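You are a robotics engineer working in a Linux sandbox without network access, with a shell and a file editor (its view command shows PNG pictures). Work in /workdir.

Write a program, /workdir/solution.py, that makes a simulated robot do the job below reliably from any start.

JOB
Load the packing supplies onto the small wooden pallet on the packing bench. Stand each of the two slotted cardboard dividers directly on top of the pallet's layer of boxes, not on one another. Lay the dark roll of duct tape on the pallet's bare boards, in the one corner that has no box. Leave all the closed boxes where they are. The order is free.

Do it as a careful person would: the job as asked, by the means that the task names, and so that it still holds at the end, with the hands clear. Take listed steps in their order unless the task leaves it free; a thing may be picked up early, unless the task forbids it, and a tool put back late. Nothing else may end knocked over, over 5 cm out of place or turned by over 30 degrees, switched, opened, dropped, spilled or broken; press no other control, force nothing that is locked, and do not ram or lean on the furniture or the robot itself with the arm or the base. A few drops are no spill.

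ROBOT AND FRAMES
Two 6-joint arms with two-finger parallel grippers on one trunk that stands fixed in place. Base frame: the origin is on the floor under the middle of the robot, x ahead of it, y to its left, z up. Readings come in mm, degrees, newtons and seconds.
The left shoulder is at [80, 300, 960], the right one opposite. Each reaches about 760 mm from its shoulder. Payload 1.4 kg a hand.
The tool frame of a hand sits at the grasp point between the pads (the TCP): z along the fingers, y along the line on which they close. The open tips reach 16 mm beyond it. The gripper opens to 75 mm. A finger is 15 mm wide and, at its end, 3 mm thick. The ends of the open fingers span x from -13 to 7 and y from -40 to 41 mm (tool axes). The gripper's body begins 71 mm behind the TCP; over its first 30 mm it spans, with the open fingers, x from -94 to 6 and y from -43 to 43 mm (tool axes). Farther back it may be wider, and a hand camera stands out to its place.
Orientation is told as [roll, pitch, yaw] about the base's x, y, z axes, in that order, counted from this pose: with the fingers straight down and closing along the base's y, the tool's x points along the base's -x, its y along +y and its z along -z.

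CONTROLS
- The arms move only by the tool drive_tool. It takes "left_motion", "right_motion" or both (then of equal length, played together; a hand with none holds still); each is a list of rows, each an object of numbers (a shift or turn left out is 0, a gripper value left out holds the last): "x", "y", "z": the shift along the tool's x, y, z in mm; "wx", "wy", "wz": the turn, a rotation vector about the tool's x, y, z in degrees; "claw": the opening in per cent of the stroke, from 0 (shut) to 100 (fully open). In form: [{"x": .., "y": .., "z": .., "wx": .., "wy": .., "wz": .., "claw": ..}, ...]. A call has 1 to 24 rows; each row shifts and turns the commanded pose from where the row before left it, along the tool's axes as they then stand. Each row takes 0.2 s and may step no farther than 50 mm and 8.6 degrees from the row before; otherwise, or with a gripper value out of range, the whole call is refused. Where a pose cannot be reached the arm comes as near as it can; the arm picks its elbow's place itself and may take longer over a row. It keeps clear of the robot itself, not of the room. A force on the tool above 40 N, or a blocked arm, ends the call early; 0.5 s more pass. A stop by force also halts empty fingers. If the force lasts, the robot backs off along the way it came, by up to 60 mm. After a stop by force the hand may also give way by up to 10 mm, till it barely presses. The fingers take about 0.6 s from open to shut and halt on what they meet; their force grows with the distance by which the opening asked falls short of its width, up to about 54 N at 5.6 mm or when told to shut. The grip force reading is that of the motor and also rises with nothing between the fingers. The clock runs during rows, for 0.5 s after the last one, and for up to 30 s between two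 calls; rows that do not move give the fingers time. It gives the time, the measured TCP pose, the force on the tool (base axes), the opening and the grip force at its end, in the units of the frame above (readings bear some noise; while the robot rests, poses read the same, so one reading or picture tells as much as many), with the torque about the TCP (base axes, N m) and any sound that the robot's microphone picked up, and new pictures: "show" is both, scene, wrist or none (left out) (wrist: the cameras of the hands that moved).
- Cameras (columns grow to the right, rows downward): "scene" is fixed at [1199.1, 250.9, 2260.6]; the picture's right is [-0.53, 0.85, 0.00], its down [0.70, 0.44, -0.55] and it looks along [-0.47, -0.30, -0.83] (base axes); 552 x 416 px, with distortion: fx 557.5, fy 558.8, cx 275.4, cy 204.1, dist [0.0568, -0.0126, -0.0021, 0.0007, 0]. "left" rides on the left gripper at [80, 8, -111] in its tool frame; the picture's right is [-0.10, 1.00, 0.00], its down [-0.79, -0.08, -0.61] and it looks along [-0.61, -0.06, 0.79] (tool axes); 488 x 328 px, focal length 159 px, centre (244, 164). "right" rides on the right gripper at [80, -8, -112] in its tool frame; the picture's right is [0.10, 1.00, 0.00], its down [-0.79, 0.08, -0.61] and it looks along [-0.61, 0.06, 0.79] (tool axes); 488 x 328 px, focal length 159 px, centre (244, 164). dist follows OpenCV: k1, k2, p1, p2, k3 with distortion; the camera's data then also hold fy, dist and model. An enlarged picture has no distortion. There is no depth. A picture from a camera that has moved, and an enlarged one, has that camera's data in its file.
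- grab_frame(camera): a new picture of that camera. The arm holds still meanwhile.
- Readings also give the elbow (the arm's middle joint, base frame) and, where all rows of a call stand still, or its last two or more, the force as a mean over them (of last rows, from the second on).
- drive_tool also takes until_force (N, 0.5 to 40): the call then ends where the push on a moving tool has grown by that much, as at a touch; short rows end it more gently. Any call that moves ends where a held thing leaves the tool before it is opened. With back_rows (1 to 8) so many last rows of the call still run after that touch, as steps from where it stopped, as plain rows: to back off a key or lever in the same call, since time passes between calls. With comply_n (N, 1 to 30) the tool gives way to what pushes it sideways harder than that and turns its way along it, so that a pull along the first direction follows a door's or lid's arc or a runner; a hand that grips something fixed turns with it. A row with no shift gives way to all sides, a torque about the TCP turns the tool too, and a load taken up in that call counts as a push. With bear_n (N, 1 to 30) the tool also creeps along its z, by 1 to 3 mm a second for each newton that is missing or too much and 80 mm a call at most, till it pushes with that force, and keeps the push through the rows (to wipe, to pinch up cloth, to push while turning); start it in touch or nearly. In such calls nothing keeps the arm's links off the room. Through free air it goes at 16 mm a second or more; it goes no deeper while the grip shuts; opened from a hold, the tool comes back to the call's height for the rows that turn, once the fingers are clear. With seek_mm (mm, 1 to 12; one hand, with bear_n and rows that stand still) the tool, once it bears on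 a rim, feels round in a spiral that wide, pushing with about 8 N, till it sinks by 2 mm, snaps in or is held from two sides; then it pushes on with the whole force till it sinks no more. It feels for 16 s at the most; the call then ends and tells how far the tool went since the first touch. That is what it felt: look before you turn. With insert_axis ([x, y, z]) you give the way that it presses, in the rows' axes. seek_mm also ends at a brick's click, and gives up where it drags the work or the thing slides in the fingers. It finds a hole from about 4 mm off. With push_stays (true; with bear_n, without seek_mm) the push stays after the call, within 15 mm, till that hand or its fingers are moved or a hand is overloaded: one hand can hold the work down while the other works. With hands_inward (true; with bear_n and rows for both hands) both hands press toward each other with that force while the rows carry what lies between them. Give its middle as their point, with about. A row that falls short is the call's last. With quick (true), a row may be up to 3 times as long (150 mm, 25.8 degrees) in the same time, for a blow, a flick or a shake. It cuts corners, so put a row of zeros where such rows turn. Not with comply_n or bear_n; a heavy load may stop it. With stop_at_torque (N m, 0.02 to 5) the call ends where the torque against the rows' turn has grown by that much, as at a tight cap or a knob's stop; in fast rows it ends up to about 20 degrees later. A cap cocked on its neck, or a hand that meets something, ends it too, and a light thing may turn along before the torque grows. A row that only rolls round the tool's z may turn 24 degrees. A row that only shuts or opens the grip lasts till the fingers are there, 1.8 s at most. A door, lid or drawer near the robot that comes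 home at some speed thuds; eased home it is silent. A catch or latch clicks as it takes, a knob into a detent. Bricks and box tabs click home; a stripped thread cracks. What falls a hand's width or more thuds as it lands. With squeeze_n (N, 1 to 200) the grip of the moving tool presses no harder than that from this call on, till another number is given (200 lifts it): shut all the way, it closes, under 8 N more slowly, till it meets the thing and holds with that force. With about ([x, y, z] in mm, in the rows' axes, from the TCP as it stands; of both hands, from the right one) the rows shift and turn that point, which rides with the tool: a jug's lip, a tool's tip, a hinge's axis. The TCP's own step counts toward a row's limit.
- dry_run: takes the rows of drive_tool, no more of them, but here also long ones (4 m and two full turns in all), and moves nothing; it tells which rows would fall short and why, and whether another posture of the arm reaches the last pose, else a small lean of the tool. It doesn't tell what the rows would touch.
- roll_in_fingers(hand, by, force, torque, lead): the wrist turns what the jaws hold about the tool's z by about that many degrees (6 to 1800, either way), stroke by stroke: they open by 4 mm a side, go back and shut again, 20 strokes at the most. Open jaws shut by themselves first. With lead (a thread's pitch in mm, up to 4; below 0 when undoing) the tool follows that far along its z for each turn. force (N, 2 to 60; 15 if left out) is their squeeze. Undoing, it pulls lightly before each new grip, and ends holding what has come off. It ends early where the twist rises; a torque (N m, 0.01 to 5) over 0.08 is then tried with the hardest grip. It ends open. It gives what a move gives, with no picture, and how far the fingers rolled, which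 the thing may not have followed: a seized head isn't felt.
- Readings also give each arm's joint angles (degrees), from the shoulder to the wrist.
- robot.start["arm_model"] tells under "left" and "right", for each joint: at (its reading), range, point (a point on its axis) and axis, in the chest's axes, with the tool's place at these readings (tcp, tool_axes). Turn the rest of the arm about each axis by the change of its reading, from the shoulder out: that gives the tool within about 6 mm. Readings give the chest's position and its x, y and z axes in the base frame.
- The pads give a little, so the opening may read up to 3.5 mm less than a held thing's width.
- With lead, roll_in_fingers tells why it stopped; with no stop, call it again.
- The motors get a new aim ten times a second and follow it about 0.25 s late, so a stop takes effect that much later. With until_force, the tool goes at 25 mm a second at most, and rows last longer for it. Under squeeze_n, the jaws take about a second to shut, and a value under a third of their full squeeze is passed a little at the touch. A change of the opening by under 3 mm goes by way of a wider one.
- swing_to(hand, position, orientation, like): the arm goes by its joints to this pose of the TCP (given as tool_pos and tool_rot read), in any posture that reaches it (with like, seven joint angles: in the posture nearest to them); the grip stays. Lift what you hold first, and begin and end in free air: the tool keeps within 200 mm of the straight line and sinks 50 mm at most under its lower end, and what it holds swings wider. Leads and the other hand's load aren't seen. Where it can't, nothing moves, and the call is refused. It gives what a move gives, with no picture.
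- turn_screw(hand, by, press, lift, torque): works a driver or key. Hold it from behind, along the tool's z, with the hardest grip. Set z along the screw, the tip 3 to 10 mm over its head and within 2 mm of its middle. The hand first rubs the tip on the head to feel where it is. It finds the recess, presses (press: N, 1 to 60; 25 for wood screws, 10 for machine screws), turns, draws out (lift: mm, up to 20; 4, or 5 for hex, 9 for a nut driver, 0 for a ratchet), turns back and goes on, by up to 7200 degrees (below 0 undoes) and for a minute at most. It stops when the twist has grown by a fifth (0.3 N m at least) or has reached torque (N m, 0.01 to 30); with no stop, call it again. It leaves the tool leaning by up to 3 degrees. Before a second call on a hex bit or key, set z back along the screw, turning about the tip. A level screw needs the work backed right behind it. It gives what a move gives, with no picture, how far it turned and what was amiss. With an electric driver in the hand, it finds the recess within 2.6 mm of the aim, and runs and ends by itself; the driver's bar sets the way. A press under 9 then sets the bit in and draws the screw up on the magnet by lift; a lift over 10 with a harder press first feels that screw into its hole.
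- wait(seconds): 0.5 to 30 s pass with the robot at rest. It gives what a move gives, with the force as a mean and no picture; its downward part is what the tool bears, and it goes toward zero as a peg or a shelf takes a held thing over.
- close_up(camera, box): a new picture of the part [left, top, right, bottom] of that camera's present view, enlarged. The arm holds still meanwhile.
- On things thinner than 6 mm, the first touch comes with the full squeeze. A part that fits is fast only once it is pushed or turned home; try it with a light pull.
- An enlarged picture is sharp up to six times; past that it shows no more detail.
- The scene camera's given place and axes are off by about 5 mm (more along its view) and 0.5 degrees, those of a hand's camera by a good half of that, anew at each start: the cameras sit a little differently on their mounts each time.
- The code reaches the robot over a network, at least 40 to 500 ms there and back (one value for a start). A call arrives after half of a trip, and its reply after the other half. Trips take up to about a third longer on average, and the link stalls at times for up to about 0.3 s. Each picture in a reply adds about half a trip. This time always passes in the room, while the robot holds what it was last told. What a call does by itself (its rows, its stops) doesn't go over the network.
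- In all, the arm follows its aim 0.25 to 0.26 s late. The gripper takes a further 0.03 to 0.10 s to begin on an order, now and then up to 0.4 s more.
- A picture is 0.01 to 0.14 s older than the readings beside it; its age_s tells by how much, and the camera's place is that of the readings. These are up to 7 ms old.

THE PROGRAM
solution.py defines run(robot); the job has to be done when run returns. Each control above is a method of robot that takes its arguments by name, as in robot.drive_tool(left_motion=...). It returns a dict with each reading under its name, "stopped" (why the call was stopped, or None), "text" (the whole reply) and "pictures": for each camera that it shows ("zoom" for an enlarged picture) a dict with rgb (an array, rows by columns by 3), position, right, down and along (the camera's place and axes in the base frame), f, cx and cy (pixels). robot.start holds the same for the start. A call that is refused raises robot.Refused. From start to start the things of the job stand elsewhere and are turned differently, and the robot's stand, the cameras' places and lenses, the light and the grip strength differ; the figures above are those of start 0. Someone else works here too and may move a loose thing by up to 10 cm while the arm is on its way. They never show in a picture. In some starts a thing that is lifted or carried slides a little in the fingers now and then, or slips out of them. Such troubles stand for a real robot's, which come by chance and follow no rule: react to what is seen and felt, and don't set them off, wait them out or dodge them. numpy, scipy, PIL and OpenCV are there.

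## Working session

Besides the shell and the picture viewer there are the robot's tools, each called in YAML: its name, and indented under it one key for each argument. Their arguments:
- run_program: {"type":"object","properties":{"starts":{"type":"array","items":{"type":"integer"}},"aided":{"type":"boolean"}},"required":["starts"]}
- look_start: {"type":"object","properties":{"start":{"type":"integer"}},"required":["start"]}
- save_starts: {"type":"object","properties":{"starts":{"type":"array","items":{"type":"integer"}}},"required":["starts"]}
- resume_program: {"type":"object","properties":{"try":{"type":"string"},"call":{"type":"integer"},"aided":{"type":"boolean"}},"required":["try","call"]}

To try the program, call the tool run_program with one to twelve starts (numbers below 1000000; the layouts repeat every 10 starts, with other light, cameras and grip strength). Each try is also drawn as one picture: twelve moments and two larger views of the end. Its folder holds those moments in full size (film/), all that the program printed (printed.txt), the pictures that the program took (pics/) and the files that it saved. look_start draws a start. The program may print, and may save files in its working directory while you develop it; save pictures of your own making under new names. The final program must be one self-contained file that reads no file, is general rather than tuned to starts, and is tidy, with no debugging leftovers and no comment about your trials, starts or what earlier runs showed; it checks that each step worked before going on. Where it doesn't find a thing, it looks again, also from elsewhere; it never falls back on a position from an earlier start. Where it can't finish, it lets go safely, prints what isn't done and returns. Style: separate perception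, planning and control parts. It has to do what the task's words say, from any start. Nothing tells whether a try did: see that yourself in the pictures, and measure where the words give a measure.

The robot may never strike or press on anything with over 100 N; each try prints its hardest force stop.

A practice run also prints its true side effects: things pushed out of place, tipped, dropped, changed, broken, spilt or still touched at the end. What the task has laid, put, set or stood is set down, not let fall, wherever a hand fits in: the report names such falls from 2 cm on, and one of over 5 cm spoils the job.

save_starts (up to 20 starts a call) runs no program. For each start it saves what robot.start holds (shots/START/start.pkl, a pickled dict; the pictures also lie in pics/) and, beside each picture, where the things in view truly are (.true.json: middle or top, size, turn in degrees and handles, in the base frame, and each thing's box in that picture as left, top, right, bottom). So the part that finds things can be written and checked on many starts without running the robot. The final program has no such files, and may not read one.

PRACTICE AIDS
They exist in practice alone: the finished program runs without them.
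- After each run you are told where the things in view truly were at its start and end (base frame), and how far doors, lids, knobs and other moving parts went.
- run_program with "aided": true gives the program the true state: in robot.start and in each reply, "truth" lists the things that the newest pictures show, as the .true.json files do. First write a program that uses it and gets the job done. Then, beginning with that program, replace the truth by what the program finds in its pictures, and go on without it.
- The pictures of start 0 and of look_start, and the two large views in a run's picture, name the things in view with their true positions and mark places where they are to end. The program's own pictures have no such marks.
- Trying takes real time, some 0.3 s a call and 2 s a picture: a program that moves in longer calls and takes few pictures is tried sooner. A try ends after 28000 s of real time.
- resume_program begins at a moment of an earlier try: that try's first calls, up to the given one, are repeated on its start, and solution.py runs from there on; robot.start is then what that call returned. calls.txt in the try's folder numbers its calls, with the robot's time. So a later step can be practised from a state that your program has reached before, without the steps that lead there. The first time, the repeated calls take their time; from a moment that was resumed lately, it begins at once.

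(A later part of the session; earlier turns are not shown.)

```bash
cd /workdir; cut -c1-250 runs/012_start31/debug.txt | sed -n 1,140p
```

```text
0 route right [ 259. -538. 1240.]
3 route left [ 276.  380. 1106.] [ 259.  537. 1240.]
7 pallet [ 618.3 -261.8 1068.6] 0.05 (-1, 1)
7 route right [ 349. -280. 1280.]
18 sight 0 layer <[ 616.  -247.2 1110.7] yaw 1.6 tilt 6.0 s 0.85 n 99> moved [-2.2 14.6 42.1] tcp in thing [-246.   -32.9  189.5]
18 learn right [  1.8   5.7  -1.4  19.2 -13.7 -17.6] 3.26 [-0.8  1.6  1.2  2.9  0.5  2.2]
18 route right [ 259. -538. 1240.]
22 pallet [ 600.3 -249.4 1063.7] 0.05 (-1, 1)
22 route left [ 263.   93. 1280.]
26 sight 1 layer <[ 617.  -264.3 1097.4] yaw -0.5 tilt 3.1 s 0.66 n 110> moved [ 16.7 -14.9  33.7] tcp in thing [-343.9  345.5  204.8]
26 learn left [  1.2   2.8   0.6 -11.    6.9  -8.9] 1.37 [-0.2 -0.4  0.1  3.2  0.1 -1.4]
26 route left [ 259.  537. 1240.]
32 pallet [ 602.2 -249.3 1064.1] 0.05 (-1, 1)
32 rough divider <[ 511.3  230.  1004.7] yaw 0.0 tilt 0.0 s 0.81 n 66> <[492.6 224.5 971.2] yaw 0.1 tilt 0.0 s 0.60 n 66> <[386.1 158.  855.1] yaw -93.3 tilt 0.0 s 0.46 n 63> <[468.9 154.2 856.1] yaw -92.5 tilt 0.0 s 0.30 n 66> <[ 542.2  239.1 1060.1
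32 measure 2 divider <[ 512.3  230.4 1006.2] yaw 0.1 tilt 0.1 s 0.86 n 66> moved [1.  0.3 1.4]
32 measure 3 divider <[ 512.1  230.3 1004.5] yaw 0.1 tilt 0.3 s 0.85 n 66> moved [19.5  5.8 33.4]
32 measure 4 divider <[380.2 158.8 853.7] yaw -90.8 tilt 2.5 s 0.31 n 64> moved [-6.   0.8 -1.5]
32 rough tape <[720.5 265.5 963.9] yaw 0.0 tilt 0.0 s 0.75 n 68> <[ 746.2  281.4 1059.3] yaw 0.0 tilt 0.0 s 0.28 n 68> <[691.4 246.7 855.7] yaw 0.0 tilt 0.0 s 0.24 n 68> <[318.8 128.2 961.6] yaw 0.0 tilt 0.0 s 0.22 n 75> <[ 433.   215.4 1064. ] yaw 0
32 measure 5 tape <[720.1 265.2 964.2] yaw 0.0 tilt 0.4 s 0.79 n 78> moved [-0.4 -0.3  0.3]
32 survey divider True [ 512.3  230.4 1006.2] 0; divider True [512.3 230.4 856.2] 0; tape True [720.1 265.2 964.2] 0;
32 plan divider [ 512.3  230.4 1006.2] right [-40. -41. 118.] pitch 95.00 slack 24.43 [ 602.3 -389.3 1064.1] 0.05
45 route right [ 309. -132. 1196.] [ 345.  189. 1154.]
52 sight 6 divider <[ 506.  233. 1000.] yaw 0.0 tilt 0.3 s 0.80 n 36> moved [-6.4  2.6 -6.2] tcp in thing [-160.5  -40.1  148.2]
52 learn right [-0.3 -0.1  0.1  6.2 -2.1  6.1] 0.88 [-1.3  1.3  0.8  3.4  0.9  1.9]
52 plan divider [ 511.   229.1 1004.7] right [-40. -41. 118.] pitch 95.00 slack 23.62 [ 602.3 -389.3 1064.1] 0.05
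55 route right [ 344.  188. 1152.]
56 sight 7 divider <[ 511.   228.9 1005.9] yaw -0.3 tilt 0.4 s 0.82 n 37> moved [ 0.  -0.2  1.2] tcp in thing [-166.6  -38.2  142.2]
56 learn right [-0.3  0.1  0.1  0.3  0.6 -0.6] 0.19 [-1.3  1.3  0.8  3.7  0.9  2. ]
59 sight 8 divider <[ 513.9  225.  1002.4] yaw -0.4 tilt 0.4 s 0.80 n 41> moved [ 3.2 -3.5 -2.2] tcp in thing [-117.   -37.9  120.2]
59 learn right [-0.   0.2  0.1 -2.6  3.3  2.7] 0.69 [-1.   1.2  0.5  4.5  0.9  2.3]
65 sight 9 divider <[ 511.5  226.3 1003. ] yaw -0.0 tilt 0.2 s 0.76 n 28> moved [ 0.8 -0.9 -0.5] tcp in thing [-40.5 -39.4 118. ]
65 learn right [-0.1 -0.1 -0.  -1.1  1.   0.5] 0.20 [-0.9  1.2  0.5  4.2  0.9  2. ]
65 grip miss [-0.5  1.6 -0. ] [-0.3  0.  -0. ] thing [ 510.7  227.  1003.5]
65 TRUE ([520.0, 230.0, 1085.0], -90.0, 0) ([520.0, 229.0, 935.0], -90.0, 0)
68 grip 0.60 51.50
71 sight 10 divider <[ 494.7  224.2 1024.8] yaw -0.3 tilt 8.1 s 0.80 n 24> moved [-17.2  -1.1  -8.2] tcp in thing [-41.2 -40.1 120.6]
71 held 0.60 8.06 [-41.2 -40.1 120.6]
71 sight 11 divider <[ 494.5  223.9 1024.6] yaw -0.5 tilt 8.1 s 0.78 n 24> moved [-0.1 -0.3 -0.2] tcp in thing [-41.2 -40.  120.7]
71 held 0.60 8.13 [-41.2 -40.  120.7]
71 sight 12 divider <[ 494.9  224.1 1025. ] yaw -0.3 tilt 8.1 s 0.80 n 24> moved [0.3 0.3 0.4] tcp in thing [-41.3 -40.1 120.4]
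71 held 0.60 8.06 [-41.3 -40.1 120.4]
71 route right [ 463.   18. 1248.] [ 466. -424. 1217.]
88 sight 13 divider <[ 511.8 -402.8 1097.8] yaw -29.8 tilt 3.5 s 0.88 n 24> moved [-7.6  4.4 -7. ] tcp in thing [-40.6 -39.1 125.4]
88 held 0.60 3.49 [-40.6 -39.1 125.4]
88 measure 14 divider <[ 517.5 -397.9 1096.9] yaw -29.6 tilt 4.7 s 0.94 n 54> moved [ 5.7  5.  -0.9]
88 learn right [ 0.9  0.7  0.2  7.3  2.7 -0.6] 2.01 [-0.3  2.4 -0.8  5.2  0.5  2.7]
88 hover [-5.4 11.3 32.4] 4.40
94 sight 15 divider <[ 524.1 -412.6 1094.9] yaw -31.8 tilt 0.5 s 0.87 n 24> moved [-0.5  0.5 -0.7] tcp in thing [-40.8 -38.9 125. ]
94 held 0.60 0.45 [-40.8 -38.9 125. ]
94 measure 16 divider <[ 525.  -412.4 1095.6] yaw -32.2 tilt 0.3 s 0.93 n 53> moved [0.9 0.2 0.6]
94 learn right [ 0.1 -0.  -0.2  0.4 -0.   0.3] 0.26 [-0.2  2.5 -1.   5.3  0.2  2.7]
94 hover [ 2.2 -3.1 31.1] 0.38
98 sight 17 divider <[ 517.3 -406.  1081.5] yaw -29.4 tilt 2.6 s 0.89 n 24> moved [-5.6  3.2 -3.3] tcp in thing [-41.2 -39.2 126.1]
98 held 0.60 2.58 [-41.2 -39.2 126.1]
98 measure 18 divider <[ 518.1 -404.7 1081.8] yaw -29.4 tilt 2.6 s 0.92 n 53> moved [0.8 1.3 0.2]
98 learn right [ 0.   0.  -0.   0.3  0.4  0.1] 0.12 [-0.1  2.6 -1.   5.3  0.1  2.7]
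98 hover [-4.8  3.8 17.5] 2.59
106 down True [-1.6 -0.1  8.5]
106 TRUE ([529.0, -409.0, 1158.0], -121.0, 1) ([519.0, 229.0, 935.0], -90.0, 0)
111 route right [ 345. -403. 1208.] [ 259. -538. 1240.]
114 measure 19 divider <[ 522.8 -410.8 1062.4] yaw -31.9 tilt 0.6 s 0.95 n 52> moved [  2.1  -1.2 -10.2]
114 measure 20 divider <[511.2 230.3 856.7] yaw 0.2 tilt 0.1 s 0.90 n 67> moved [-1.1 -0.   0.6]
114 measure 21 tape <[720.2 265.3 964.3] yaw 0.0 tilt 0.3 s 0.80 n 78> moved [0.1 0.  0.1]
114 survey divider True [ 522.8 -410.8 1062.4] -32; divider True [511.2 230.3 856.7] 0; tape True [720.2 265.3 964.3] 0;
114 plan divider [511.2 230.3 856.7] right [-40. -41. 118.] pitch 75.00 slack 24.36 [ 662.1 -189.3 1064.1] 0.05
118 route right [ 344.  189. 1005.]
125 sight 22 divider <[496.1 235.5 845.4] yaw -0.4 tilt 0.5 s 0.83 n 44> moved [-15.1   5.2 -11.4] tcp in thing [-150.  -49.  165.]
125 learn right [-0.2  0.4  0.5 16.8 -6.  12.7] 2.22 [-1.7  1.8 -1.8  5.4  1.2  1. ]
125 plan divider [507.8 227.9 854. ] right [-40. -41. 118.] pitch 75.00 slack 25.99 [ 662.1 -189.3 1064.1] 0.05
128 route right [ 340.  189. 1002.]
129 sight 23 divider <[507.5 227.4 853.1] yaw -1.1 tilt 0.4 s 0.83 n 49> moved [-0.3 -0.5 -0.9] tcp in thing [-169.1  -40.1  145.4]
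129 learn right [-0.1 -0.6  0.4 -0.9 -0.4 -0.7] 0.62 [-1.5  1.9 -1.7  5.   0.6  0.8]
134 sight 24 divider <[554.1 198.7 856.1] yaw -4.6 tilt 0.2 s 0.53 n 48> moved [ 46.  -28.2   1.5] tcp in thing [-159.2  -24.   119.9]
134 learn right [  0.   -0.    3.3 -45.1  18.8  -1.5] 3.99 [ 2.6  1.6 -1.3  5.9  0.1  1.9]
138 sight 25 divider <[516.7 226.5 855.2] yaw -1.4 tilt 0.7 s 0.45 n 48> moved [-0.2 -0.9  0.3] tcp in thing [-115.4  -39.6  118.2]
144 PRINT Setback: the divider is not where it was.
144 route right [ 259. -538. 1240.]
150 measure 26 divider <[ 522.4 -411.5 1061.9] yaw -31.9 tilt 0.7 s 0.97 n 51> moved [-0.4 -0.7 -0.5]
150 measure 27 divider <[505.4 212.2 862.2] yaw 2.0 tilt 1.5 s 0.11 n 67> moved [-11.5 -15.3   7.3]
150 measure 28 tape <[720.2 265.3 964.4] yaw 0.0 tilt 0.3 s 0.79 n 78> moved [0.  0.  0.1]
150 rough divider <[559.  286.4 854.4] yaw -3.8 tilt 0.0 s 0.80 n 66>
150 measure 29 divider <[560.  286.4 856. ] yaw -3.9 tilt 0.7 s 0.88 n 67> moved [1.  0.1 1.6]
150 survey divider True [ 522.4 -411.5 1061.9] -32; divider True [560.  286.4 856. ] -4; tape True [720.2 265.3 964.4] 0;
150 plan divider [560.  286.4 856. ] left [-40.  41. 118.] pitch 75.00 slack 41.34 [496.8 200.6 854.1] 0.05
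159 route left [ 398.  339. 1006.]
162 sight 30 divider <[563.  284.4 856.9] yaw -4.6 tilt 0.4 s 0.81 n 49> moved [ 3.  -2.1  0.9] tcp in thing [-170.    42.6  152.4]
162 learn left [-0.4  0.8  0.7 -1.7  1.1  0.9] 0.67 [-0.1 -0.5 -0.2  4.3  0.4 -1.7]
162 plan divider [560.5 286.  854.1] left [-40.  41. 118.] pitch 75.00 slack 40.89 [496.8 200.6 854.1] 0.05
167 route left [ 398.  339. 1004.]
167 sight 31 divider <[561.6 287.8 854.2] yaw -3.7 tilt 0.5 s 0.80 n 49> moved [1.1 1.8 0. ] tcp in thing [-166.7   40.4  142. ]
167 learn left [ 0.   0.1 -0.4 -0.5 -0.8  0.2] 0.18 [-0.1 -0.5 -0.3  4.5  0.2 -1.6]
171 sight 32 divider <[562.2 284.9 855.3] yaw -4.0 tilt 0.4 s 0.75 n 47> moved [ 1.2 -1.4  1.5] tcp in thing [-115.    42.4  118.3]
171 learn left [-0.1  0.2  0.  -0.9  1.4 -1.2] 0.20 [ 0.  -0.5 -0.2  4.5  0.2 -1.6]
176 sight 33 divider <[561.3 285.6 856.6] yaw -3.5 tilt 1.7 s 0.83 n 32> moved [-0.1 -0.4  2.6] tcp in thing [-41.7  42.  114.4]
176 learn left [-0.1 -1.1 -0.4 -1.9  0.8 -3.4] 1.33 [ 0.2 -0.3  0.5  2.6 -0.1 -1.7]
179 sight 34 divider <[562.8 286.  858.3] yaw -3.8 tilt 1.0 s 0.83 n 32> moved [-0.4  0.3  0.8] tcp in thing [-40.5  40.8 115.6]
179 learn left [-0.  -0.2  0.1 -0.  -0.3 -1. ] 0.27 [ 0.2 -0.2  0.7  2.2 -0.1 -1.7]
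179 grip miss [-0.5 -0.2 -2.4] [-0.3 -1.7  0.1] thing [563.3 285.8 858.3]
179 TRUE ([532.0, -409.0, 1145.0], -122.0, 0) ([570.0, 286.0, 935.0], -94.0, 0)
182 grip 0.60 50.10
185 sight 35 divider <[564.1 283.9 887.5] yaw -6.1 tilt 1.0 s 0.81 n 29> moved [-1.5  0.7  0.1] tcp in thing [-38.8  39.5 115.9]
185 held 0.60 1.02 [-38.8  39.5 115.9]
185 route left [ 472.  272. 1007.] [ 458.  240. 1002.]
190 sight 36 divider <[497.8 200.1 885.7] yaw 0.0 tilt 0.6 s 0.78 n 36> moved [ 1.2  0.2 -0.2] tcp in thing [-39.   39.5 116.4]
190 held 0.60 0.63 [-39.   39.5 116.4]
190 measure 37 divider <[494.3 200.6 884. ] yaw 0.0 tilt 0.4 s 0.89 n 62> moved [-3.4  0.5 -1.8]
190 learn left [-0.1  0.7  0.  -2.1  0.6 -1.4] 0.53 [ 0.2 -0.6  0.7  3.2 -0.2 -1.9]
190 hover [-2.1  0.  29.7] 0.42
190 sight 38 divider <[493.7 201.2 884.1] yaw -0.5 tilt 1.0 s 0.81 n 36> moved [-1.   0.6  0.3] tcp in thing [-40.2  38.6 115.4]
190 held 0.60 1.03 [-40.2  38.6 115.4]
190 measure 39 divider <[494.4 200.5 884.2] yaw 0.0 tilt 0.4 s 0.89 n 62> moved [ 0.7 -0.7  0.1]
190 learn left [-0.  -0.3  0.3 -0.6 -0.5 -0.2] 0.48 [ 0.  -0.6  1.   2.6  0.3 -2. ]
190 hover [-2.9  0.3 30.1] 0.76
197 sight 40 divider <[498.2 200.2 875.2] yaw 1.2 tilt 0.4 s 0.84 n 36> moved [-0.6 -1.4  0.5] tcp in thing [-39.6  39.6 115. ]
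197 held 0.60 0.37 [-39.6  39.6 115. ]
197 measure 41 divider <[499.1 200.8 874.2] yaw 1.0 tilt 0.8 s 0.90 n 62> moved [ 0.9  0.5 -1. ]
197 learn left [ 0.1 -0.2 -0.1 -0.   0.1 -0.4] 0.25 [ 0.  -0.5  1.2  2.3  0.2 -1.9]
197 hover [ 1.6 -0.2 20.9] 0.41
204 down True [ 5.6 -0.6  4.6]
204 TRUE ([532.0, -409.0, 1145.0], -122.0, 0) ([509.0, 198.0, 938.0], -90.0, 2)
210 route left [ 297.  375. 1106.] [ 259.  537. 1240.]
214 measure 42 divider <[ 522.2 -411.8 1061.7] yaw -31.9 tilt 0.7 s 0.97 n 51> moved [-0.2 -0.3 -0.2]
214 measure 43 divider <[502.8 199.1 856.6] yaw 0.0 tilt 0.1 s 0.88 n 66> moved [ 0.4 -0.9 -2.1]
214 measure 44 tape <[720.2 265.3 964.4] yaw 0.0 tilt 0.3 s 0.80 n 78> moved [-0. -0. -0.]
214 survey divider True [ 522.2 -411.8 1061.7] -32; divider True [502.8 199.1 856.6] 0; tape True [720.2 265.3 964.4] 0;
214 plan divider [502.8 199.1 856.6] right [-40. -41. 118.] pitch 75.00 slack 30.20 [ 662.1 -189.3 1064.1] 0.05
218 route right [ 336.  158. 1005.]
225 sight 45 divider <[462.7 222.3 854.4] yaw 2.4 tilt 0.3 s 0.76 n 47> moved [-40.1  23.3  -2.2] tcp in thing [-126.1  -61.7  144.1]
225 learn right [  0.2  -0.   -2.4  37.3 -18.4   1.9] 3.54 [-1.   1.6 -1.4  5.4  0.2  1.3]
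225 plan divider [495.4 197.8 856.5] right [-40. -41. 118.] pitch 75.00 slack 28.37 [ 662.1 -189.3 1064.1] 0.05
228 route right [ 328.  160. 1005.]
229 sight 46 divider <[495.3 197.6 856.1] yaw -1.3 tilt 0.1 s 0.80 n 49> moved [-0.1 -0.2 -0.5] tcp in thing [-170.2  -41.6  142.9]
229 learn right [-0.2 -0.   0.3  0.2 -0.2  0.5] 0.21 [-1.   1.5 -1.4  5.4  0.2  1.1]
234 sight 47 divider <[499.1 195.7 858. ] yaw -1.2 tilt 0.8 s 0.74 n 47> moved [ 3.9 -1.6  1.5] tcp in thing [-116.4  -39.2  119.7]
234 learn right [ 0.1  0.7 -0.1 -2.4  1.5 -0.1] 0.66 [-0.9  1.4 -1.5  6.1  0.9  1.6]
239 sight 48 divider <[497.  194.7 856.2] yaw -1.2 tilt 1.1 s 0.68 n 39> moved [ 1.4 -2.9  0.4] tcp in thing [-43.  -37.6 118.4]
239 learn right [ 0.5 -1.   0.5 -3.2  1.5 -1.5] 1.17 [-0.5  1.6 -1.2  4.5  0.1  1.3]
239 grip miss [-3.   3.4  0.4] [ 1.2 -1.   1. ] thing [496.9 198.6 857.6]
239 TRUE ([532.0, -409.0, 1145.0], -122.0, 0) ([511.0, 198.0, 935.0], -90.0, 0)
242 grip 0.60 50.80
```

View /workdir/runs/012_start31/film.png

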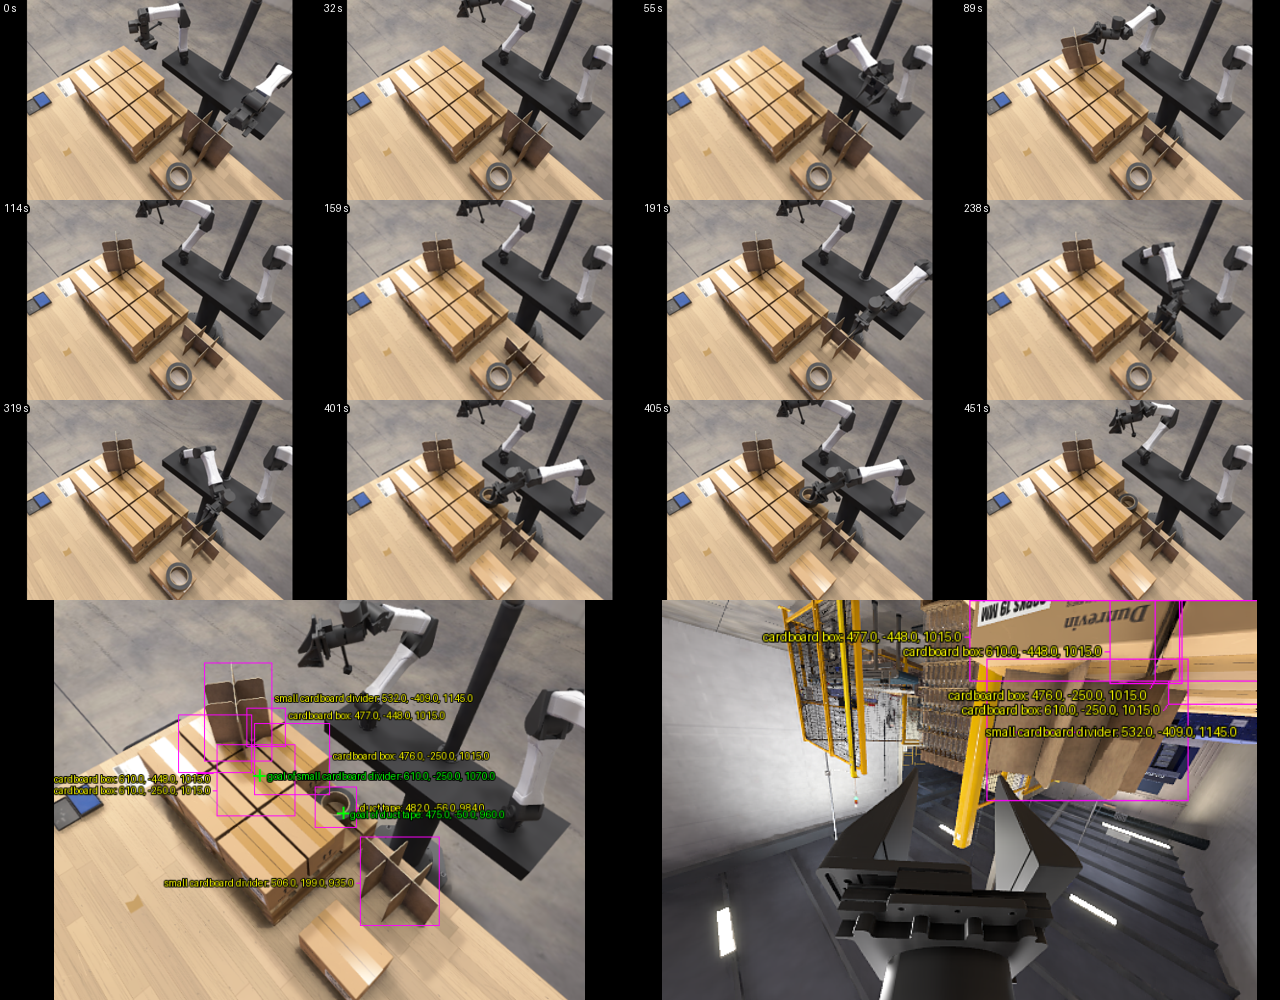

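View /workdir/runs/012_start26/film.png

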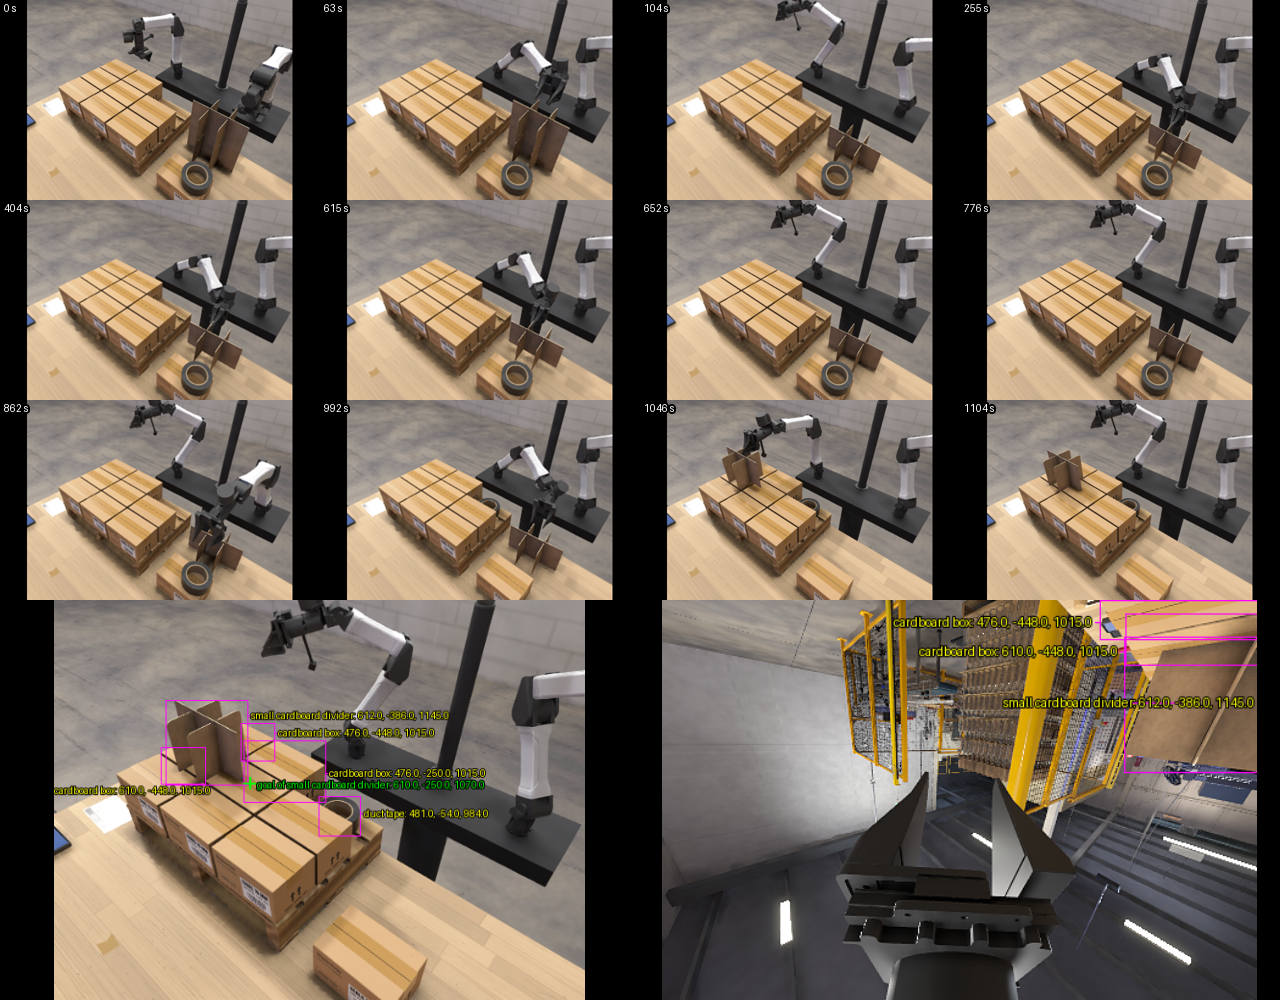

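```bash
cd /workdir && cut -c1-220 runs/012_start31/debug.txt | sed -n 140,400p | grep -v "learn\|measure" | head -90; tail -8 runs/012_start31/moves.txt | cut -c1-330
```

```text
242 grip 0.60 50.80
245 sight 49 divider <[496.1 197.2 885. ] yaw -1.9 tilt 1.2 s 0.74 n 36> moved [-2.5  4.6  0.4] tcp in thing [-41.2 -39.4 118.6]
245 held 0.60 1.20 [-41.2 -39.4 118.6]
245 PRINT Setback: no clear way for the right hand.
245 TRUE ([532.0, -409.0, 1145.0], -122.0, 0) ([514.0, 196.0, 962.0], -91.0, 1)
245 sight 50 divider <[496.8 197.2 885.8] yaw -1.9 tilt 1.1 s 0.75 n 36> moved [0.7 0.  0.8] tcp in thing [-41.3 -39.5 118.7]
245 held 0.60 1.07 [-41.3 -39.5 118.7]
245 PRINT Setback: no clear way for the right hand.
245 TRUE ([532.0, -409.0, 1145.0], -122.0, 0) ([514.0, 196.0, 963.0], -91.0, 1)
245 sight 51 divider <[497.1 197.2 886.4] yaw -2.0 tilt 1.1 s 0.74 n 36> moved [0.3 0.  0.7] tcp in thing [-41.3 -39.5 118.7]
245 held 0.60 1.05 [-41.3 -39.5 118.7]
245 PRINT Setback: no clear way for the right hand.
245 TRUE ([532.0, -409.0, 1145.0], -122.0, 0) ([506.0, 196.0, 954.0], -92.0, 12)
245 sight 52 divider <[474.  195.  876.1] yaw 0.0 tilt 10.0 s 0.69 n 26> moved [-23.1  -2.2 -10.3] tcp in thing [-39.5 -37.7 124.6]
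245 held 0.60 10.04 [-39.5 -37.7 124.6]
245 route right [ 457.  162. 1014.]
311 sight 53 divider <[498.6 199.9 888.5] yaw -3.7 tilt 1.6 s 0.73 n 26> moved [0.9 1.4 2.2] tcp in thing [-41.6 -39.4 122.2]
311 held 0.60 1.62 [-41.6 -39.4 122.2]
311 hover [ 8.1 -0.8 27.8] 2.28
314 sight 55 divider <[498.7 197.1 889.6] yaw -4.6 tilt 0.3 s 0.65 n 27> moved [ 1.9  0.2 -0.1] tcp in thing [-39.8 -38.1 124.3]
314 held 0.60 0.26 [-39.8 -38.1 124.3]
314 hover [ 1.6 -1.8 32.4] 0.32
318 sight 57 divider <[491.6 195.4 876.5] yaw -3.3 tilt 4.1 s 0.74 n 26> moved [-1.3 -0.2 -0.1] tcp in thing [-41.8 -39.2 122.9]
318 held 0.60 4.07 [-41.8 -39.2 122.9]
318 hover [-5.7 -2.2 19.5] 3.93
329 down False [ 0.2  4.4 -0.1]
329 TRUE ([532.0, -409.0, 1145.0], -122.0, 0) ([505.0, 198.0, 938.0], -92.0, 2)
334 route right [347. 109. 985.] [ 259. -538. 1240.]
342 survey divider True [ 522.2 -411.8 1061.7] -32; divider True [497.2 199.8 856.5] -2; tape True [720.2 265.2 964.3] 0;
342 plan tape [720.2 265.2 964.3] left [-1.9 44.9 44.3] pitch 62.00 slack 22.88 [468.  -51.5 954.1] -24.95
345 route left [ 644.  304. 1104.]
349 sight 62 tape <[723.6 263.8 965.2] yaw 0.0 tilt 0.1 s 0.95 n 72> moved [ 3.4 -1.4  0.9] tcp in thing [-79.3  40.4 143.1]
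349 plan tape [721.8 265.1 964.8] left [-1.9 44.9 44.3] pitch 62.00 slack 21.07 [468.  -51.5 954.1] -24.95
352 route left [ 646.  303. 1105.]
353 sight 63 tape <[721.5 265.5 965.2] yaw 0.1 tilt 0.4 s 0.95 n 78> moved [-0.2  0.3  0.4] tcp in thing [-76.9  38.  135.5]
358 sight 64 tape <[722.3 267.9 966.9] yaw 0.7 tilt 0.8 s 0.91 n 30> moved [0.5 2.8 2. ] tcp in thing [-20.5  40.1  85.8]
362 sight 65 tape <[725.1 265.7 967.7] yaw 0.5 tilt 0.8 s 0.86 n 30> moved [1.2 0.4 1.1] tcp in thing [-2.5 46.  68.3]
374 sight 66 tape <[725.5 264.4 968.5] yaw 0.1 tilt 0.1 s 0.88 n 32> moved [-0.8 -0.7  0.4] tcp in thing [-2.5 46.1 48.6]
380 sight 67 tape <[724.  265.5 967.8] yaw 0.1 tilt 0.2 s 0.86 n 30> moved [-0.5  0.3  0.6] tcp in thing [-3.  44.8 44.4]
380 grip miss [-1.1 -0.2  0.1] [-0.3  0.9 -0.5] thing [722.2 265.4 966.1]
380 TRUE ([729.0, 265.0, 994.0], -75.0, 0)
382 grip 22.20 50.70
386 sight 68 tape <[720.4 270.2 984. ] yaw 3.3 tilt 2.6 s 0.88 n 30> moved [ 1.8  1.8 -0.4] tcp in thing [-4.5 43.1 44.8]
386 held 22.20 2.59 [-4.5 43.1 44.8]
386 route left [ 466.  166. 1243.] [ 486.  -12. 1064.]
400 sight 69 tape <[ 470.1  -54.1 1018.1] yaw -30.0 tilt 3.2 s 0.88 n 31> moved [ 2.7 -2.5 -0.8] tcp in thing [-5.3 43.8 46.1]
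400 held 21.60 3.19 [-5.3 43.8 46.1]
400 hover [ 1.  -0.6 63.7] 3.38
403 sight 71 tape <[ 471.2  -52.5 1020.6] yaw -30.1 tilt 4.3 s 0.85 n 31> moved [0.2 0.3 0.7] tcp in thing [-5.  43.3 45.6]
403 held 21.60 4.32 [-5.  43.3 45.6]
403 hover [ 1.9 -2.  65.6] 4.19
408 sight 73 tape <[467.1 -51.7 987.9] yaw -29.9 tilt 0.6 s 0.86 n 31> moved [-0.  -0.  -0.4] tcp in thing [-5.4 43.5 46.1]
408 held 21.30 0.62 [-5.4 43.5 46.1]
408 hover [-0.9 -0.6 34.2] 0.48
418 down True [ 4.8 -5.4  1.9]
418 TRUE ([482.0, -56.0, 987.0], -102.0, 3)
423 route left [ 259.  537. 1240.]
428 survey divider True [ 522.2 -411.7 1061.8] -32; divider True [497.3 199.8 856.1] -2; tape True [472.2 -57.6 952.1] -30;
428 plan divider [497.3 199.8 856.1] right [-40. -41. 118.] pitch 75.00 slack 25.35 [ 662.1 -189.3 1064.1] 0.05
432 route right [ 329.  164. 1004.]
436 PRINT Setback: the right hand fell short of its way.
436 route right [ 259. -538. 1240.]
440 PRINT Setback: the right hand fell short of its way.
440 route right [ 259. -538. 1240.]
440 PRINT Setback: the right hand fell short of its way.
440 route right [ 259. -538. 1240.]
441 PRINT Setback: the right hand fell short of its way.
441 route right [ 259. -538. 1240.]
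442 PRINT Setback: the right hand fell short of its way.
442 route right [ 259. -538. 1240.]
443 PRINT Setback: the right hand fell short of its way.
443 route right [ 259. -538. 1240.]
444 PRINT Setback: the right hand fell short of its way.
444 route right [ 259. -538. 1240.]
444 PRINT Setback: the right hand fell short of its way.
444 route right [ 259. -538. 1240.]
445 PRINT Setback: the right hand fell short of its way.
445 route right [ 259. -538. 1240.]
446 PRINT Setback: the right hand fell short of its way.
446 route right [ 259. -538. 1240.]
447 PRINT Setback: the right hand fell short of its way.
447 route right [ 259. -538. 1240.]
448 PRINT Setback: the right hand fell short of its way.
448 route right [ 259. -538. 1240.]
448 PRINT Setback: the right hand fell short of its way.
448 route right [ 259. -538. 1240.]
449 PRINT Setback: the right hand fell short of its way.
449 route right [ 259. -538. 1240.]
450 PRINT Setback: the right hand fell short of its way.
450 route right [ 259. -538. 1240.]
445.2 right n1 true [ 257.9 -419.7 1199. ] aim [ 274.4 -560.5 1264.2] op 59.7 F [-0.2, 0.6, 0.0] q [-10.81, -46.94, 109.88, 39.4, 120.44, 3.84] lead [-39.22, 22.05, -19.49, -8.52, -31.11, -9.03]  []
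446.0 right n1 true [ 257.9 -419.7 1198.9] aim [ 274.4 -560.5 1264.2] op 59.7 F [-0.7, 1.2, 0.3] q [-10.81, -46.96, 109.91, 39.39, 120.44, 3.84] lead [-39.22, 22.06, -19.52, -8.5, -31.11, -9.03]  []
446.7 right n1 true [ 257.9 -419.7 1198.9] aim [ 274.4 -560.5 1264.2] op 59.7 F [0.7, 0.2, -0.6] q [-10.81, -46.96, 109.91, 39.39, 120.44, 3.84] lead [-39.22, 22.06, -19.52, -8.5, -31.11, -9.03]  []
447.5 right n1 true [ 257.9 -419.7 1198.9] aim [ 274.4 -560.5 1264.2] op 59.7 F [0.3, 0.7, 0.0] q [-10.81, -46.96, 109.91, 39.39, 120.44, 3.84] lead [-39.22, 22.06, -19.52, -8.5, -31.11, -9.03]  []
448.3 right n1 true [ 257.9 -419.7 1198.8] aim [ 274.4 -560.5 1264.2] op 59.7 F [0.4, 1.4, -0.1] q [-10.81, -46.97, 109.94, 39.37, 120.44, 3.84] lead [-39.22, 22.07, -19.55, -8.48, -31.11, -9.03]  []
449.1 right n1 true [ 257.9 -419.7 1198.8] aim [ 274.4 -560.5 1264.2] op 59.7 F [0.5, 1.5, -0.4] q [-10.84, -46.89, 109.82, 39.52, 120.41, 3.87] lead [-39.2, 21.99, -19.43, -8.63, -31.08, -9.06]  []
449.9 right n1 true [ 257.9 -419.7 1198.8] aim [ 274.4 -560.5 1264.2] op 59.7 F [0.2, 0.4, 0.6] q [-10.84, -46.89, 109.82, 39.52, 120.41, 3.87] lead [-39.2, 21.99, -19.43, -8.63, -31.08, -9.06]  []
450.7 right n1 true [ 257.9 -419.7 1198.8] aim [ 274.4 -560.5 1264.2] op 59.7 F [0.7, 1.0, 0.3] q [-10.84, -46.89, 109.82, 39.52, 120.41, 3.87] lead [-39.2, 21.99, -19.43, -8.63, -31.08, -9.06]  []
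```

```bash
cd /workdir && cut -c1-220 runs/012_start26/debug.txt | sed -n 18,75p; awk '$1>60 && $1<110' runs/012_start26/moves.txt | cut -c1-330
```

```text
33 rough tape <[717.3 279.6 965.1] yaw 0.0 tilt 0.0 s 0.89 n 79> <[655.3 243.6 852.9] yaw 0.0 tilt 0.0 s 0.26 n 79> <[ 769.6  297.8 1065.4] yaw 0.0 tilt 0.0 s 0.25 n 79> <[658.6 268.3 854.5] yaw 0.0 tilt 0.0 s 0.25 n 79>
33 measure 5 tape <[718.  279.9 966.7] yaw 0.0 tilt 0.1 s 0.89 n 79> moved [0.7 0.3 1.6]
33 survey divider True [ 517.4  232.7 1007.5] 1; divider True [517.4 232.7 857.5] 1; tape True [718.  279.9 966.7] 0;
33 plan divider [ 517.4  232.7 1007.5] right [-40. -41. 118.] pitch 95.00 slack 23.52 [ 612.2 -386.2 1066.5] 0.45
47 route right [ 309. -153. 1199.] [ 351.  190. 1155.]
54 sight 6 divider <[ 516.1  229.7 1008. ] yaw 0.3 tilt 0.3 s 0.81 n 37> moved [-1.4 -3.   0.5] tcp in thing [-166.   -35.5  139.5]
54 learn right [-0.4 -0.1  0.2  1.3  3.3 -0.5] 0.49 [-0.2  0.6  0.5  0.9 -0.  -3.1]
54 plan divider [ 516.5  231.7 1007.1] right [-40. -41. 118.] pitch 95.00 slack 25.40 [ 612.2 -386.2 1066.5] 0.45
57 route right [ 350.  189. 1155.]
58 sight 7 divider <[ 517.2  230.3 1008.2] yaw 0.6 tilt 0.1 s 0.82 n 38> moved [ 0.6 -1.4  1. ] tcp in thing [-166.2  -37.   137.4]
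58 learn right [-0.1 -0.   0.1 -0.6  1.2 -1.1] 0.14 [-0.2  0.7  0.5  0.8  0.1 -3.1]
62 sight 8 divider <[ 517.9  229.3 1006.1] yaw 0.8 tilt 0.2 s 0.83 n 39> moved [ 1.3 -2.3 -1.2] tcp in thing [-116.   -41.   122.5]
62 learn right [ 0.2 -0.1  0.  -1.4  1.9  0.9] 0.24 [-0.   0.7  0.4  0.7  0.2 -3.1]
69 sight 9 divider <[ 517.7  229.3 1007.2] yaw 0.9 tilt 0.2 s 0.79 n 28> moved [ 1.2 -2.   0.1] tcp in thing [-41.6 -38.6 119.6]
69 learn right [-0.1 -0.3  0.1 -1.7  2.1 -0.3] 0.39 [ 0.2  0.8  0.5  0.2  0.3 -3.5]
69 grip miss [-1.6  2.4  1.6] [-0.  -0.3  0.1] thing [ 516.6  231.  1007.5]
69 TRUE ([520.0, 230.0, 1085.0], -90.0, 0) ([520.0, 229.0, 935.0], -90.0, 0)
72 grip 0.60 57.00
75 PRINT Setback: the divider slipped out.
75 TRUE ([508.0, 231.0, 1094.0], -89.0, 14) ([520.0, 235.0, 935.0], -89.0, 0)
80 route right [ 365.  134. 1159.] [ 259. -537. 1240.]
88 measure 10 divider <[ 532.9  244.8 1026.3] yaw 2.0 tilt 3.0 s 0.20 n 58> moved [15.5 15.6 -3.4]
88 measure 11 divider <[519.5 237.6 857.8] yaw 3.7 tilt 0.3 s 0.89 n 48> moved [2.  4.9 0.3]
88 measure 12 tape <[717.9 279.9 966.6] yaw 0.0 tilt 0.1 s 0.89 n 79> moved [-0.1 -0.  -0.1]
88 rough divider <[613.9 192.  964.6] yaw 4.4 tilt 0.0 s 0.34 n 60> <[ 644.9  207.6 1003. ] yaw 3.6 tilt 0.0 s 0.25 n 61> <[523.5 156.3 856.2] yaw 3.4 tilt 0.0 s 0.46 n 52> <[ 697.4  244.4 1069.3] yaw 0.3 tilt 0.0 s 0.27
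88 measure 13 divider <[528.6 157.4 862.9] yaw 3.6 tilt 0.3 s 0.49 n 56> moved [5.1 1.1 6.6]
88 route right [ 140. -599. 1240.]
97 route left [ 140.  600. 1240.]
99 measure 14 divider <[ 531.5  243.9 1024.6] yaw 2.1 tilt 2.9 s 0.19 n 58> moved [14.1 14.8 -5. ]
99 rough divider <[614.3 192.3 965. ] yaw 4.4 tilt 0.0 s 0.34 n 60> <[ 646.   207.2 1003.4] yaw 4.1 tilt 0.0 s 0.26 n 61> <[523.3 156.2 856. ] yaw 3.4 tilt 0.0 s 0.45 n 50> <[ 696.8  244.2 1068.9] yaw 0.3 tilt 0.0 s 0.26
99 measure 15 divider <[528.3 157.2 862.8] yaw 3.7 tilt 0.4 s 0.49 n 56> moved [5.  1.  6.8]
99 route right [ 219. -334. 1266.] [ 250.  -81. 1280.]
111 measure 16 divider <[ 519.1  218.6 1033.8] yaw 3.5 tilt 2.0 s 0.20 n 45> moved [  1.7 -10.6   4.1]
111 rough divider <[ 963.3 -184.  1066.8] yaw -91.6 tilt 0.0 s 0.12 n 26> <[ 992.9 -179.2 1068.4] yaw -89.6 tilt 0.0 s 0.20 n 27> <[ 702.4 -166.1 1058.9] yaw -90.9 tilt 0.0 s 0.17 n 25> <[379.6   5.6 965.6] yaw 5.0 tilt 
111 route right [ 259. -537. 1240.]
121 route left [ 347.  256. 1280.]
124 measure 17 divider <[ 524.3  238.6 1037.2] yaw 4.8 tilt 2.4 s 0.20 n 50> moved [6.9 9.5 7.6]
124 rough divider <[ 697.9  246.5 1067.6] yaw 88.4 tilt 0.0 s 0.26 n 35> <[ 615.4  -57.2 1068.5] yaw 50.3 tilt 0.0 s 0.23 n 35> <[ 556.7  -13.3 1067. ] yaw 48.4 tilt 0.0 s 0.23 n 37> <[ 747.8 -192.5 1004. ] yaw 52.7 tilt
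124 route left [ 259.  538. 1240.]
134 survey divider False [ 517.4  229.2 1029.6] 1; divider True [519.5 237.6 857.8] 4; tape True [717.9 279.9 966.6] 0;
134 plan divider [519.5 237.6 857.8] right [-40. -41. 118.] pitch 90.00 slack 29.38 [ 612.2 -386.2 1066.5] 0.45
135 route right [ 356.  186. 1007.]
142 sight 18 divider <[511.5 241.8 855.4] yaw 4.3 tilt 0.3 s 0.69 n 37> moved [-7.9  4.2 -2.4] tcp in thing [-152.3  -45.8  146.2]
142 learn right [ 0.1  0.2 -0.6  7.7 -2.8  2.7] 0.82 [-0.5  0.7  0.2  0.7  0.4 -3.3]
142 plan divider [518.  237.2 857. ] right [-40. -41. 118.] pitch 90.00 slack 29.18 [ 612.2 -386.2 1066.5] 0.45
145 route right [ 354.  186. 1006.]
146 sight 19 divider <[520.2 238.  858.5] yaw 3.8 tilt 0.4 s 0.75 n 40> moved [2.2 0.8 1.4] tcp in thing [-168.6  -39.6  139.6]
146 learn right [-0.3  0.5 -0.1 -1.   0.1  0.2] 0.73 [-0.5  0.5  0.2  2.   0.3 -2.6]
150 sight 20 divider <[520.7 233.7 855.3] yaw 3.5 tilt 0.2 s 0.75 n 42> moved [ 2.2 -3.6 -1.1] tcp in thing [-114.7  -37.   122.2]
150 learn right [-0.3  0.2  0.3 -1.6  3.6  1.7] 0.55 [-0.3  0.4 -0.1  2.7  0.6 -2.5]
156 sight 21 divider <[518.9 233.8 857.3] yaw 3.8 tilt 0.5 s 0.67 n 29> moved [ 0.8 -2.5  1.7] tcp in thing [-40.6 -39.8 117.7]
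156 learn right [-0.1 -0.6  0.2 -1.7  2.6 -2. ] 0.79 [-0.   0.7  0.   1.5  0.7 -3.4]
156 grip miss [-0.6  1.2 -0.3] [-0.4 -0.7 -0.3] thing [518.  235.9 857. ]
156 TRUE ([523.0, 235.0, 935.0], -87.0, 0)
159 grip 0.60 56.10
163 sight 22 divider <[518.3 235.  876.9] yaw 3.7 tilt 1.0 s 0.75 n 25> moved [ 1.8  0.4 -0.7] tcp in thing [-39.6 -41.6 118.8]
163 held 0.60 0.95 [-39.6 -41.6 118.8]
163 PRINT Setback: no clear way for the right hand.
61.3 right n3 true [ 376.1  189.6 1133.5] aim [ 378.4  188.1 1139.5] op 60.2 F [-0.8, -1.5, -0.5] q [73.25, 37.12, 68.87, -28.79, 160.96, -7.91] lead [-0.3, -0.31, -0.67, 0.67, -0.23, 0.35]  []
62.5 right n3 true [ 402.5  187.2 1128.7] aim [ 406.1  189.2 1129.2] op 60.2 F [-1.5, -7.1, -1.4] q [70.55, 39.93, 67.46, -33.98, 159.21, -10.34] lead [-0.31, 0.72, -1.05, -0.04, -0.44, 0.08]  []
65.4 right n2 true [ 418.7  188.5 1128.2] aim [ 422.4  188.  1130.5] op 60.2 F [2.2, 5.9, 0.8] q [68.48, 39.94, 67.35, -32.12, 155.24, -8.07] lead [-0.43, 0.01, -0.56, 0.74, -0.58, 0.45]  []
66.6 right n3 true [ 439.6  188.9 1128.6] aim [ 443.7  188.9 1125.4] op 60.2 F [-5.5, -9.3, -3.3] q [66.58, 43.43, 61.04, -28.76, 154.98, -7.67] lead [-0.32, 1.01, -1.36, 0.9, 0.31, 0.11]  []
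67.7 right n2 true [ 458.4  187.7 1126.3] aim [ 461.1  187.4 1126.9] op 60.2 F [-1.2, -1.3, -0.8] q [64.36, 43.63, 60.57, -26.54, 150.77, -5.49] lead [-0.31, 0.11, -0.49, 0.73, -0.4, 0.6]  []
69.1 right n3 true [ 476.8  190.1 1126.9] aim [ 481.3  189.6 1121.4] op 60.2 F [0.8, 0.1, 1.8] q [63.09, 48.97, 51.03, -22.58, 151.75, -6.33] lead [-0.39, 0.97, -0.85, 0.46, 0.04, 0.13]  []
72.3 right n1 true [ 476.1  191.1 1127.3] aim [ 480.   191.3 1121.6] op 0.6 F [-2.7, -2.8, -0.3] q [63.01, 48.98, 51.18, -23.09, 151.75, -6.68] lead [-0.31, 0.96, -1.0, 0.96, 0.05, 0.48]  []
74.1 right n4 true [ 476.3  188.9 1139. ] aim [ 478.4  190.1 1142. ] op 0.6 F [-0.9, -2.5, -1.0] q [63.04, 49.05, 51.23, -27.91, 151.62, -11.13] lead [-0.21, 0.21, -0.72, 0.12, -0.65, 0.48]  []
75.1 right n2 true [ 477.8  190.2 1149.8] aim [ 481.7  190.5 1148.1] op 1.9 F [-4.1, -7.7, -3.0] q [62.76, 49.88, 43.41, -14.55, 151.51, -5.37] lead [-0.35, 0.82, -1.23, 0.66, -0.24, 0.5]  []
76.7 right n1 true [ 478.2  190.1 1150.2] aim [ 481.7  190.5 1148.1] op 49.3 F [-1.3, -0.2, 0.4] q [62.72, 49.92, 43.29, -14.51, 151.46, -5.45] lead [-0.3, 0.78, -1.11, 0.62, -0.19, 0.57]  []
77.9 right n3 true [ 453.8  191.6 1146.1] aim [ 452.6  189.1 1157.2] op 49.3 F [3.4, 7.7, 3.1] q [65.02, 45.54, 52.13, -19.35, 153.04, -6.11] lead [0.07, -0.37, -1.21, 0.35, 0.53, -0.05]  []
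79.2 right n3 true [ 429.2  190.  1148.4] aim [ 427.5  186.6 1158.8] op 49.3 F [5.7, 12.7, 3.0] q [67.5, 42.67, 57.03, -22.79, 156.36, -7.33] lead [0.06, -0.86, -0.39, 0.27, 0.33, -0.09]  []
80.5 right n3 true [ 403.5  188.2 1148.6] aim [ 402.6  187.2 1155.5] op 49.3 F [-0.3, 0.0, -0.9] q [70.39, 42.47, 57.24, -24.18, 162.51, -9.93] lead [0.1, 0.05, -1.01, -0.56, 0.51, -0.71]  []
82.5 right n3 true [ 364.5  131.9 1162.4] aim [ 363.   129.9 1167.7] op 49.3 F [1.5, 6.7, 1.6] q [72.43, 24.75, 77.89, -18.47, 165.32, -0.64] lead [0.11, -0.47, -0.74, 1.67, 0.38, 1.01]  ['heard: thud, thud, thud']
88.0 right n24 true [ 253.8 -530.4 1238.3] aim [ 254.  -532.5 1241.1] op 49.3 F [-1.3, 1.0, -5.8] q [-49.99, -28.75, 90.64, 45.49, 90.8, 4.64] lead [-0.48, 0.35, -0.53, -0.23, -0.51, -0.1]  []
97.0 right n5 true [ 139.6 -601.5 1238.6] aim [ 140.5 -605.4 1240.6] op 49.3 F [0.1, -0.4, 2.5] q [-75.77, -27.19, 90.37, 43.82, 89.58, 3.67] lead [0.11, 0.7, -0.54, -0.46, 0.15, -0.25]  []
98.8 left n6 true [ 140.4  604.8 1227.8] aim [ 139.9  606.8 1232.6] op 74.9 F [1.1, -2.3, -4.4] q [-76.77, -24.94, 92.33, 44.42, 88.51, -1.47] lead [-0.06, 0.06, -0.3, -0.8, 0.32, 0.28]  []
108.0 right n11 true [ 211.5 -329.2 1271.9] aim [ 214.2 -331.5 1272.1] op 49.3 F [-0.4, -0.6, 1.2] q [-14.3, -38.77, 72.36, 77.25, 85.8, -2.19] lead [-2.75, 0.7, -0.36, 0.06, -2.31, -1.0]  []
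```

```bash
cd /workdir && awk '$1>425 && $1<442' runs/012_start31/moves.txt | cut -c1-530; echo; sed -n '/^.* 7[0-9]\.[0-9]/p' runs/012_start26/calls.txt | cut -c1-260 | head -20; ls runs/012_start26/film; ls runs/012_start26/pics | head -40
```

```text
428.3 left n23 true [ 255.3  533.6 1241.3] aim [ 254.9  533.  1245.9] op 50.4 F [1.8, -3.5, -5.5] q [-50.45, -26.89, 89.07, 42.2, 89.97, -0.9] lead [0.2, 0.48, -1.45, 0.91, 0.25, -0.3]  []
432.0 right n1 true [ 251.2 -529.1 1247.9] aim [ 250.9 -528.4 1243.6] op 59.7 F [0.7, 0.0, 1.0] q [-48.8, -29.73, 91.7, 39.21, 92.14, -1.31] lead [0.31, 0.04, 0.26, 0.6, 0.56, 0.4]  []
435.0 right n24 true [ 275.1 -243.9 1150.6] aim [ 327.3  165.9 1000.3] op 59.7 F [-0.4, -2.8, -1.6] q [58.01, -21.62, 101.46, 89.06, 166.46, 79.21] lead [19.63, 59.74, -30.94, -62.3, -2.81, -31.05]  []
436.1 right n3 true [ 319.5 -173.1 1124.8] aim [ 327.3  165.9 1000.3] op 59.7 F [-0.1, -2.6, -0.8] q [58.73, -16.25, 106.54, 57.59, 166.14, 59.24] lead [18.91, 54.38, -36.02, -30.83, -2.49, -11.08]  []
438.1 right n24 true [ 250.4 -308.3 1185.8] aim [ 281.2 -544.7 1271.9] op 59.7 F [-0.9, 0.2, -0.3] q [51.77, -32.52, 99.86, 88.79, 168.24, 64.6] lead [-98.81, 6.22, -9.47, -57.91, -78.2, -69.78]  []
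439.7 right n4 true [ 263.9 -406.1 1205.3] aim [ 281.2 -544.7 1271.9] op 59.7 F [-1.1, -4.2, -5.1] q [-3.83, -47.11, 109.65, 38.78, 125.09, 3.62] lead [-43.21, 20.81, -19.26, -7.9, -35.05, -8.81]  []
440.5 right n1 true [ 260.1 -419.8 1202.8] aim [ 274.4 -560.5 1264.2] op 59.7 F [0.2, 1.7, 1.8] q [-10.41, -47.0, 109.99, 38.18, 120.66, 2.92] lead [-39.63, 22.11, -19.6, -7.3, -31.32, -8.1]  []
441.3 right n1 true [ 259.4 -420.4 1201.7] aim [ 274.4 -560.5 1264.2] op 59.7 F [-0.1, -0.1, -1.0] q [-10.71, -46.94, 109.95, 38.5, 120.53, 3.04] lead [-39.32, 22.04, -19.56, -7.62, -31.2, -8.22]  []

37 70.2 s wait
38 70.4 s grab_frame
39 71.0 s close_up
40 72.3 s drive_tool
41 74.1 s drive_tool
42 75.1 s drive_tool
43 75.3 s close_up
44 76.7 s drive_tool
45 77.9 s drive_tool
46 79.2 s drive_tool
00_0s.png
01_63s.png
02_104s.png
03_255s.png
04_404s.png
05_615s.png
06_652s.png
07_776s.png
08_862s.png
09_992s.png
10_1046s.png
11_1104s.png
000_left.json
000_left.png
000_right.json
000_right.png
000_scene.json
000_scene.png
005_scene.json
005_scene.png
006_zoom.json
006_zoom.png
008_zoom.json
008_zoom.png
012_right.json
012_right.png
017_left.json
017_left.png
020_scene.json
020_scene.png
021_zoom.json
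021_zoom.png
023_zoom.json
023_zoom.png
024_zoom.json
024_zoom.png
025_zoom.json
025_zoom.png
032_right.json
032_right.png
037_right.json
037_right.png
042_right.json
042_right.png
049_right.json
049_right.png
050_zoom.json
050_zoom.png
055_zoom.json
055_zoom.png
064_scene.json
064_scene.png
```

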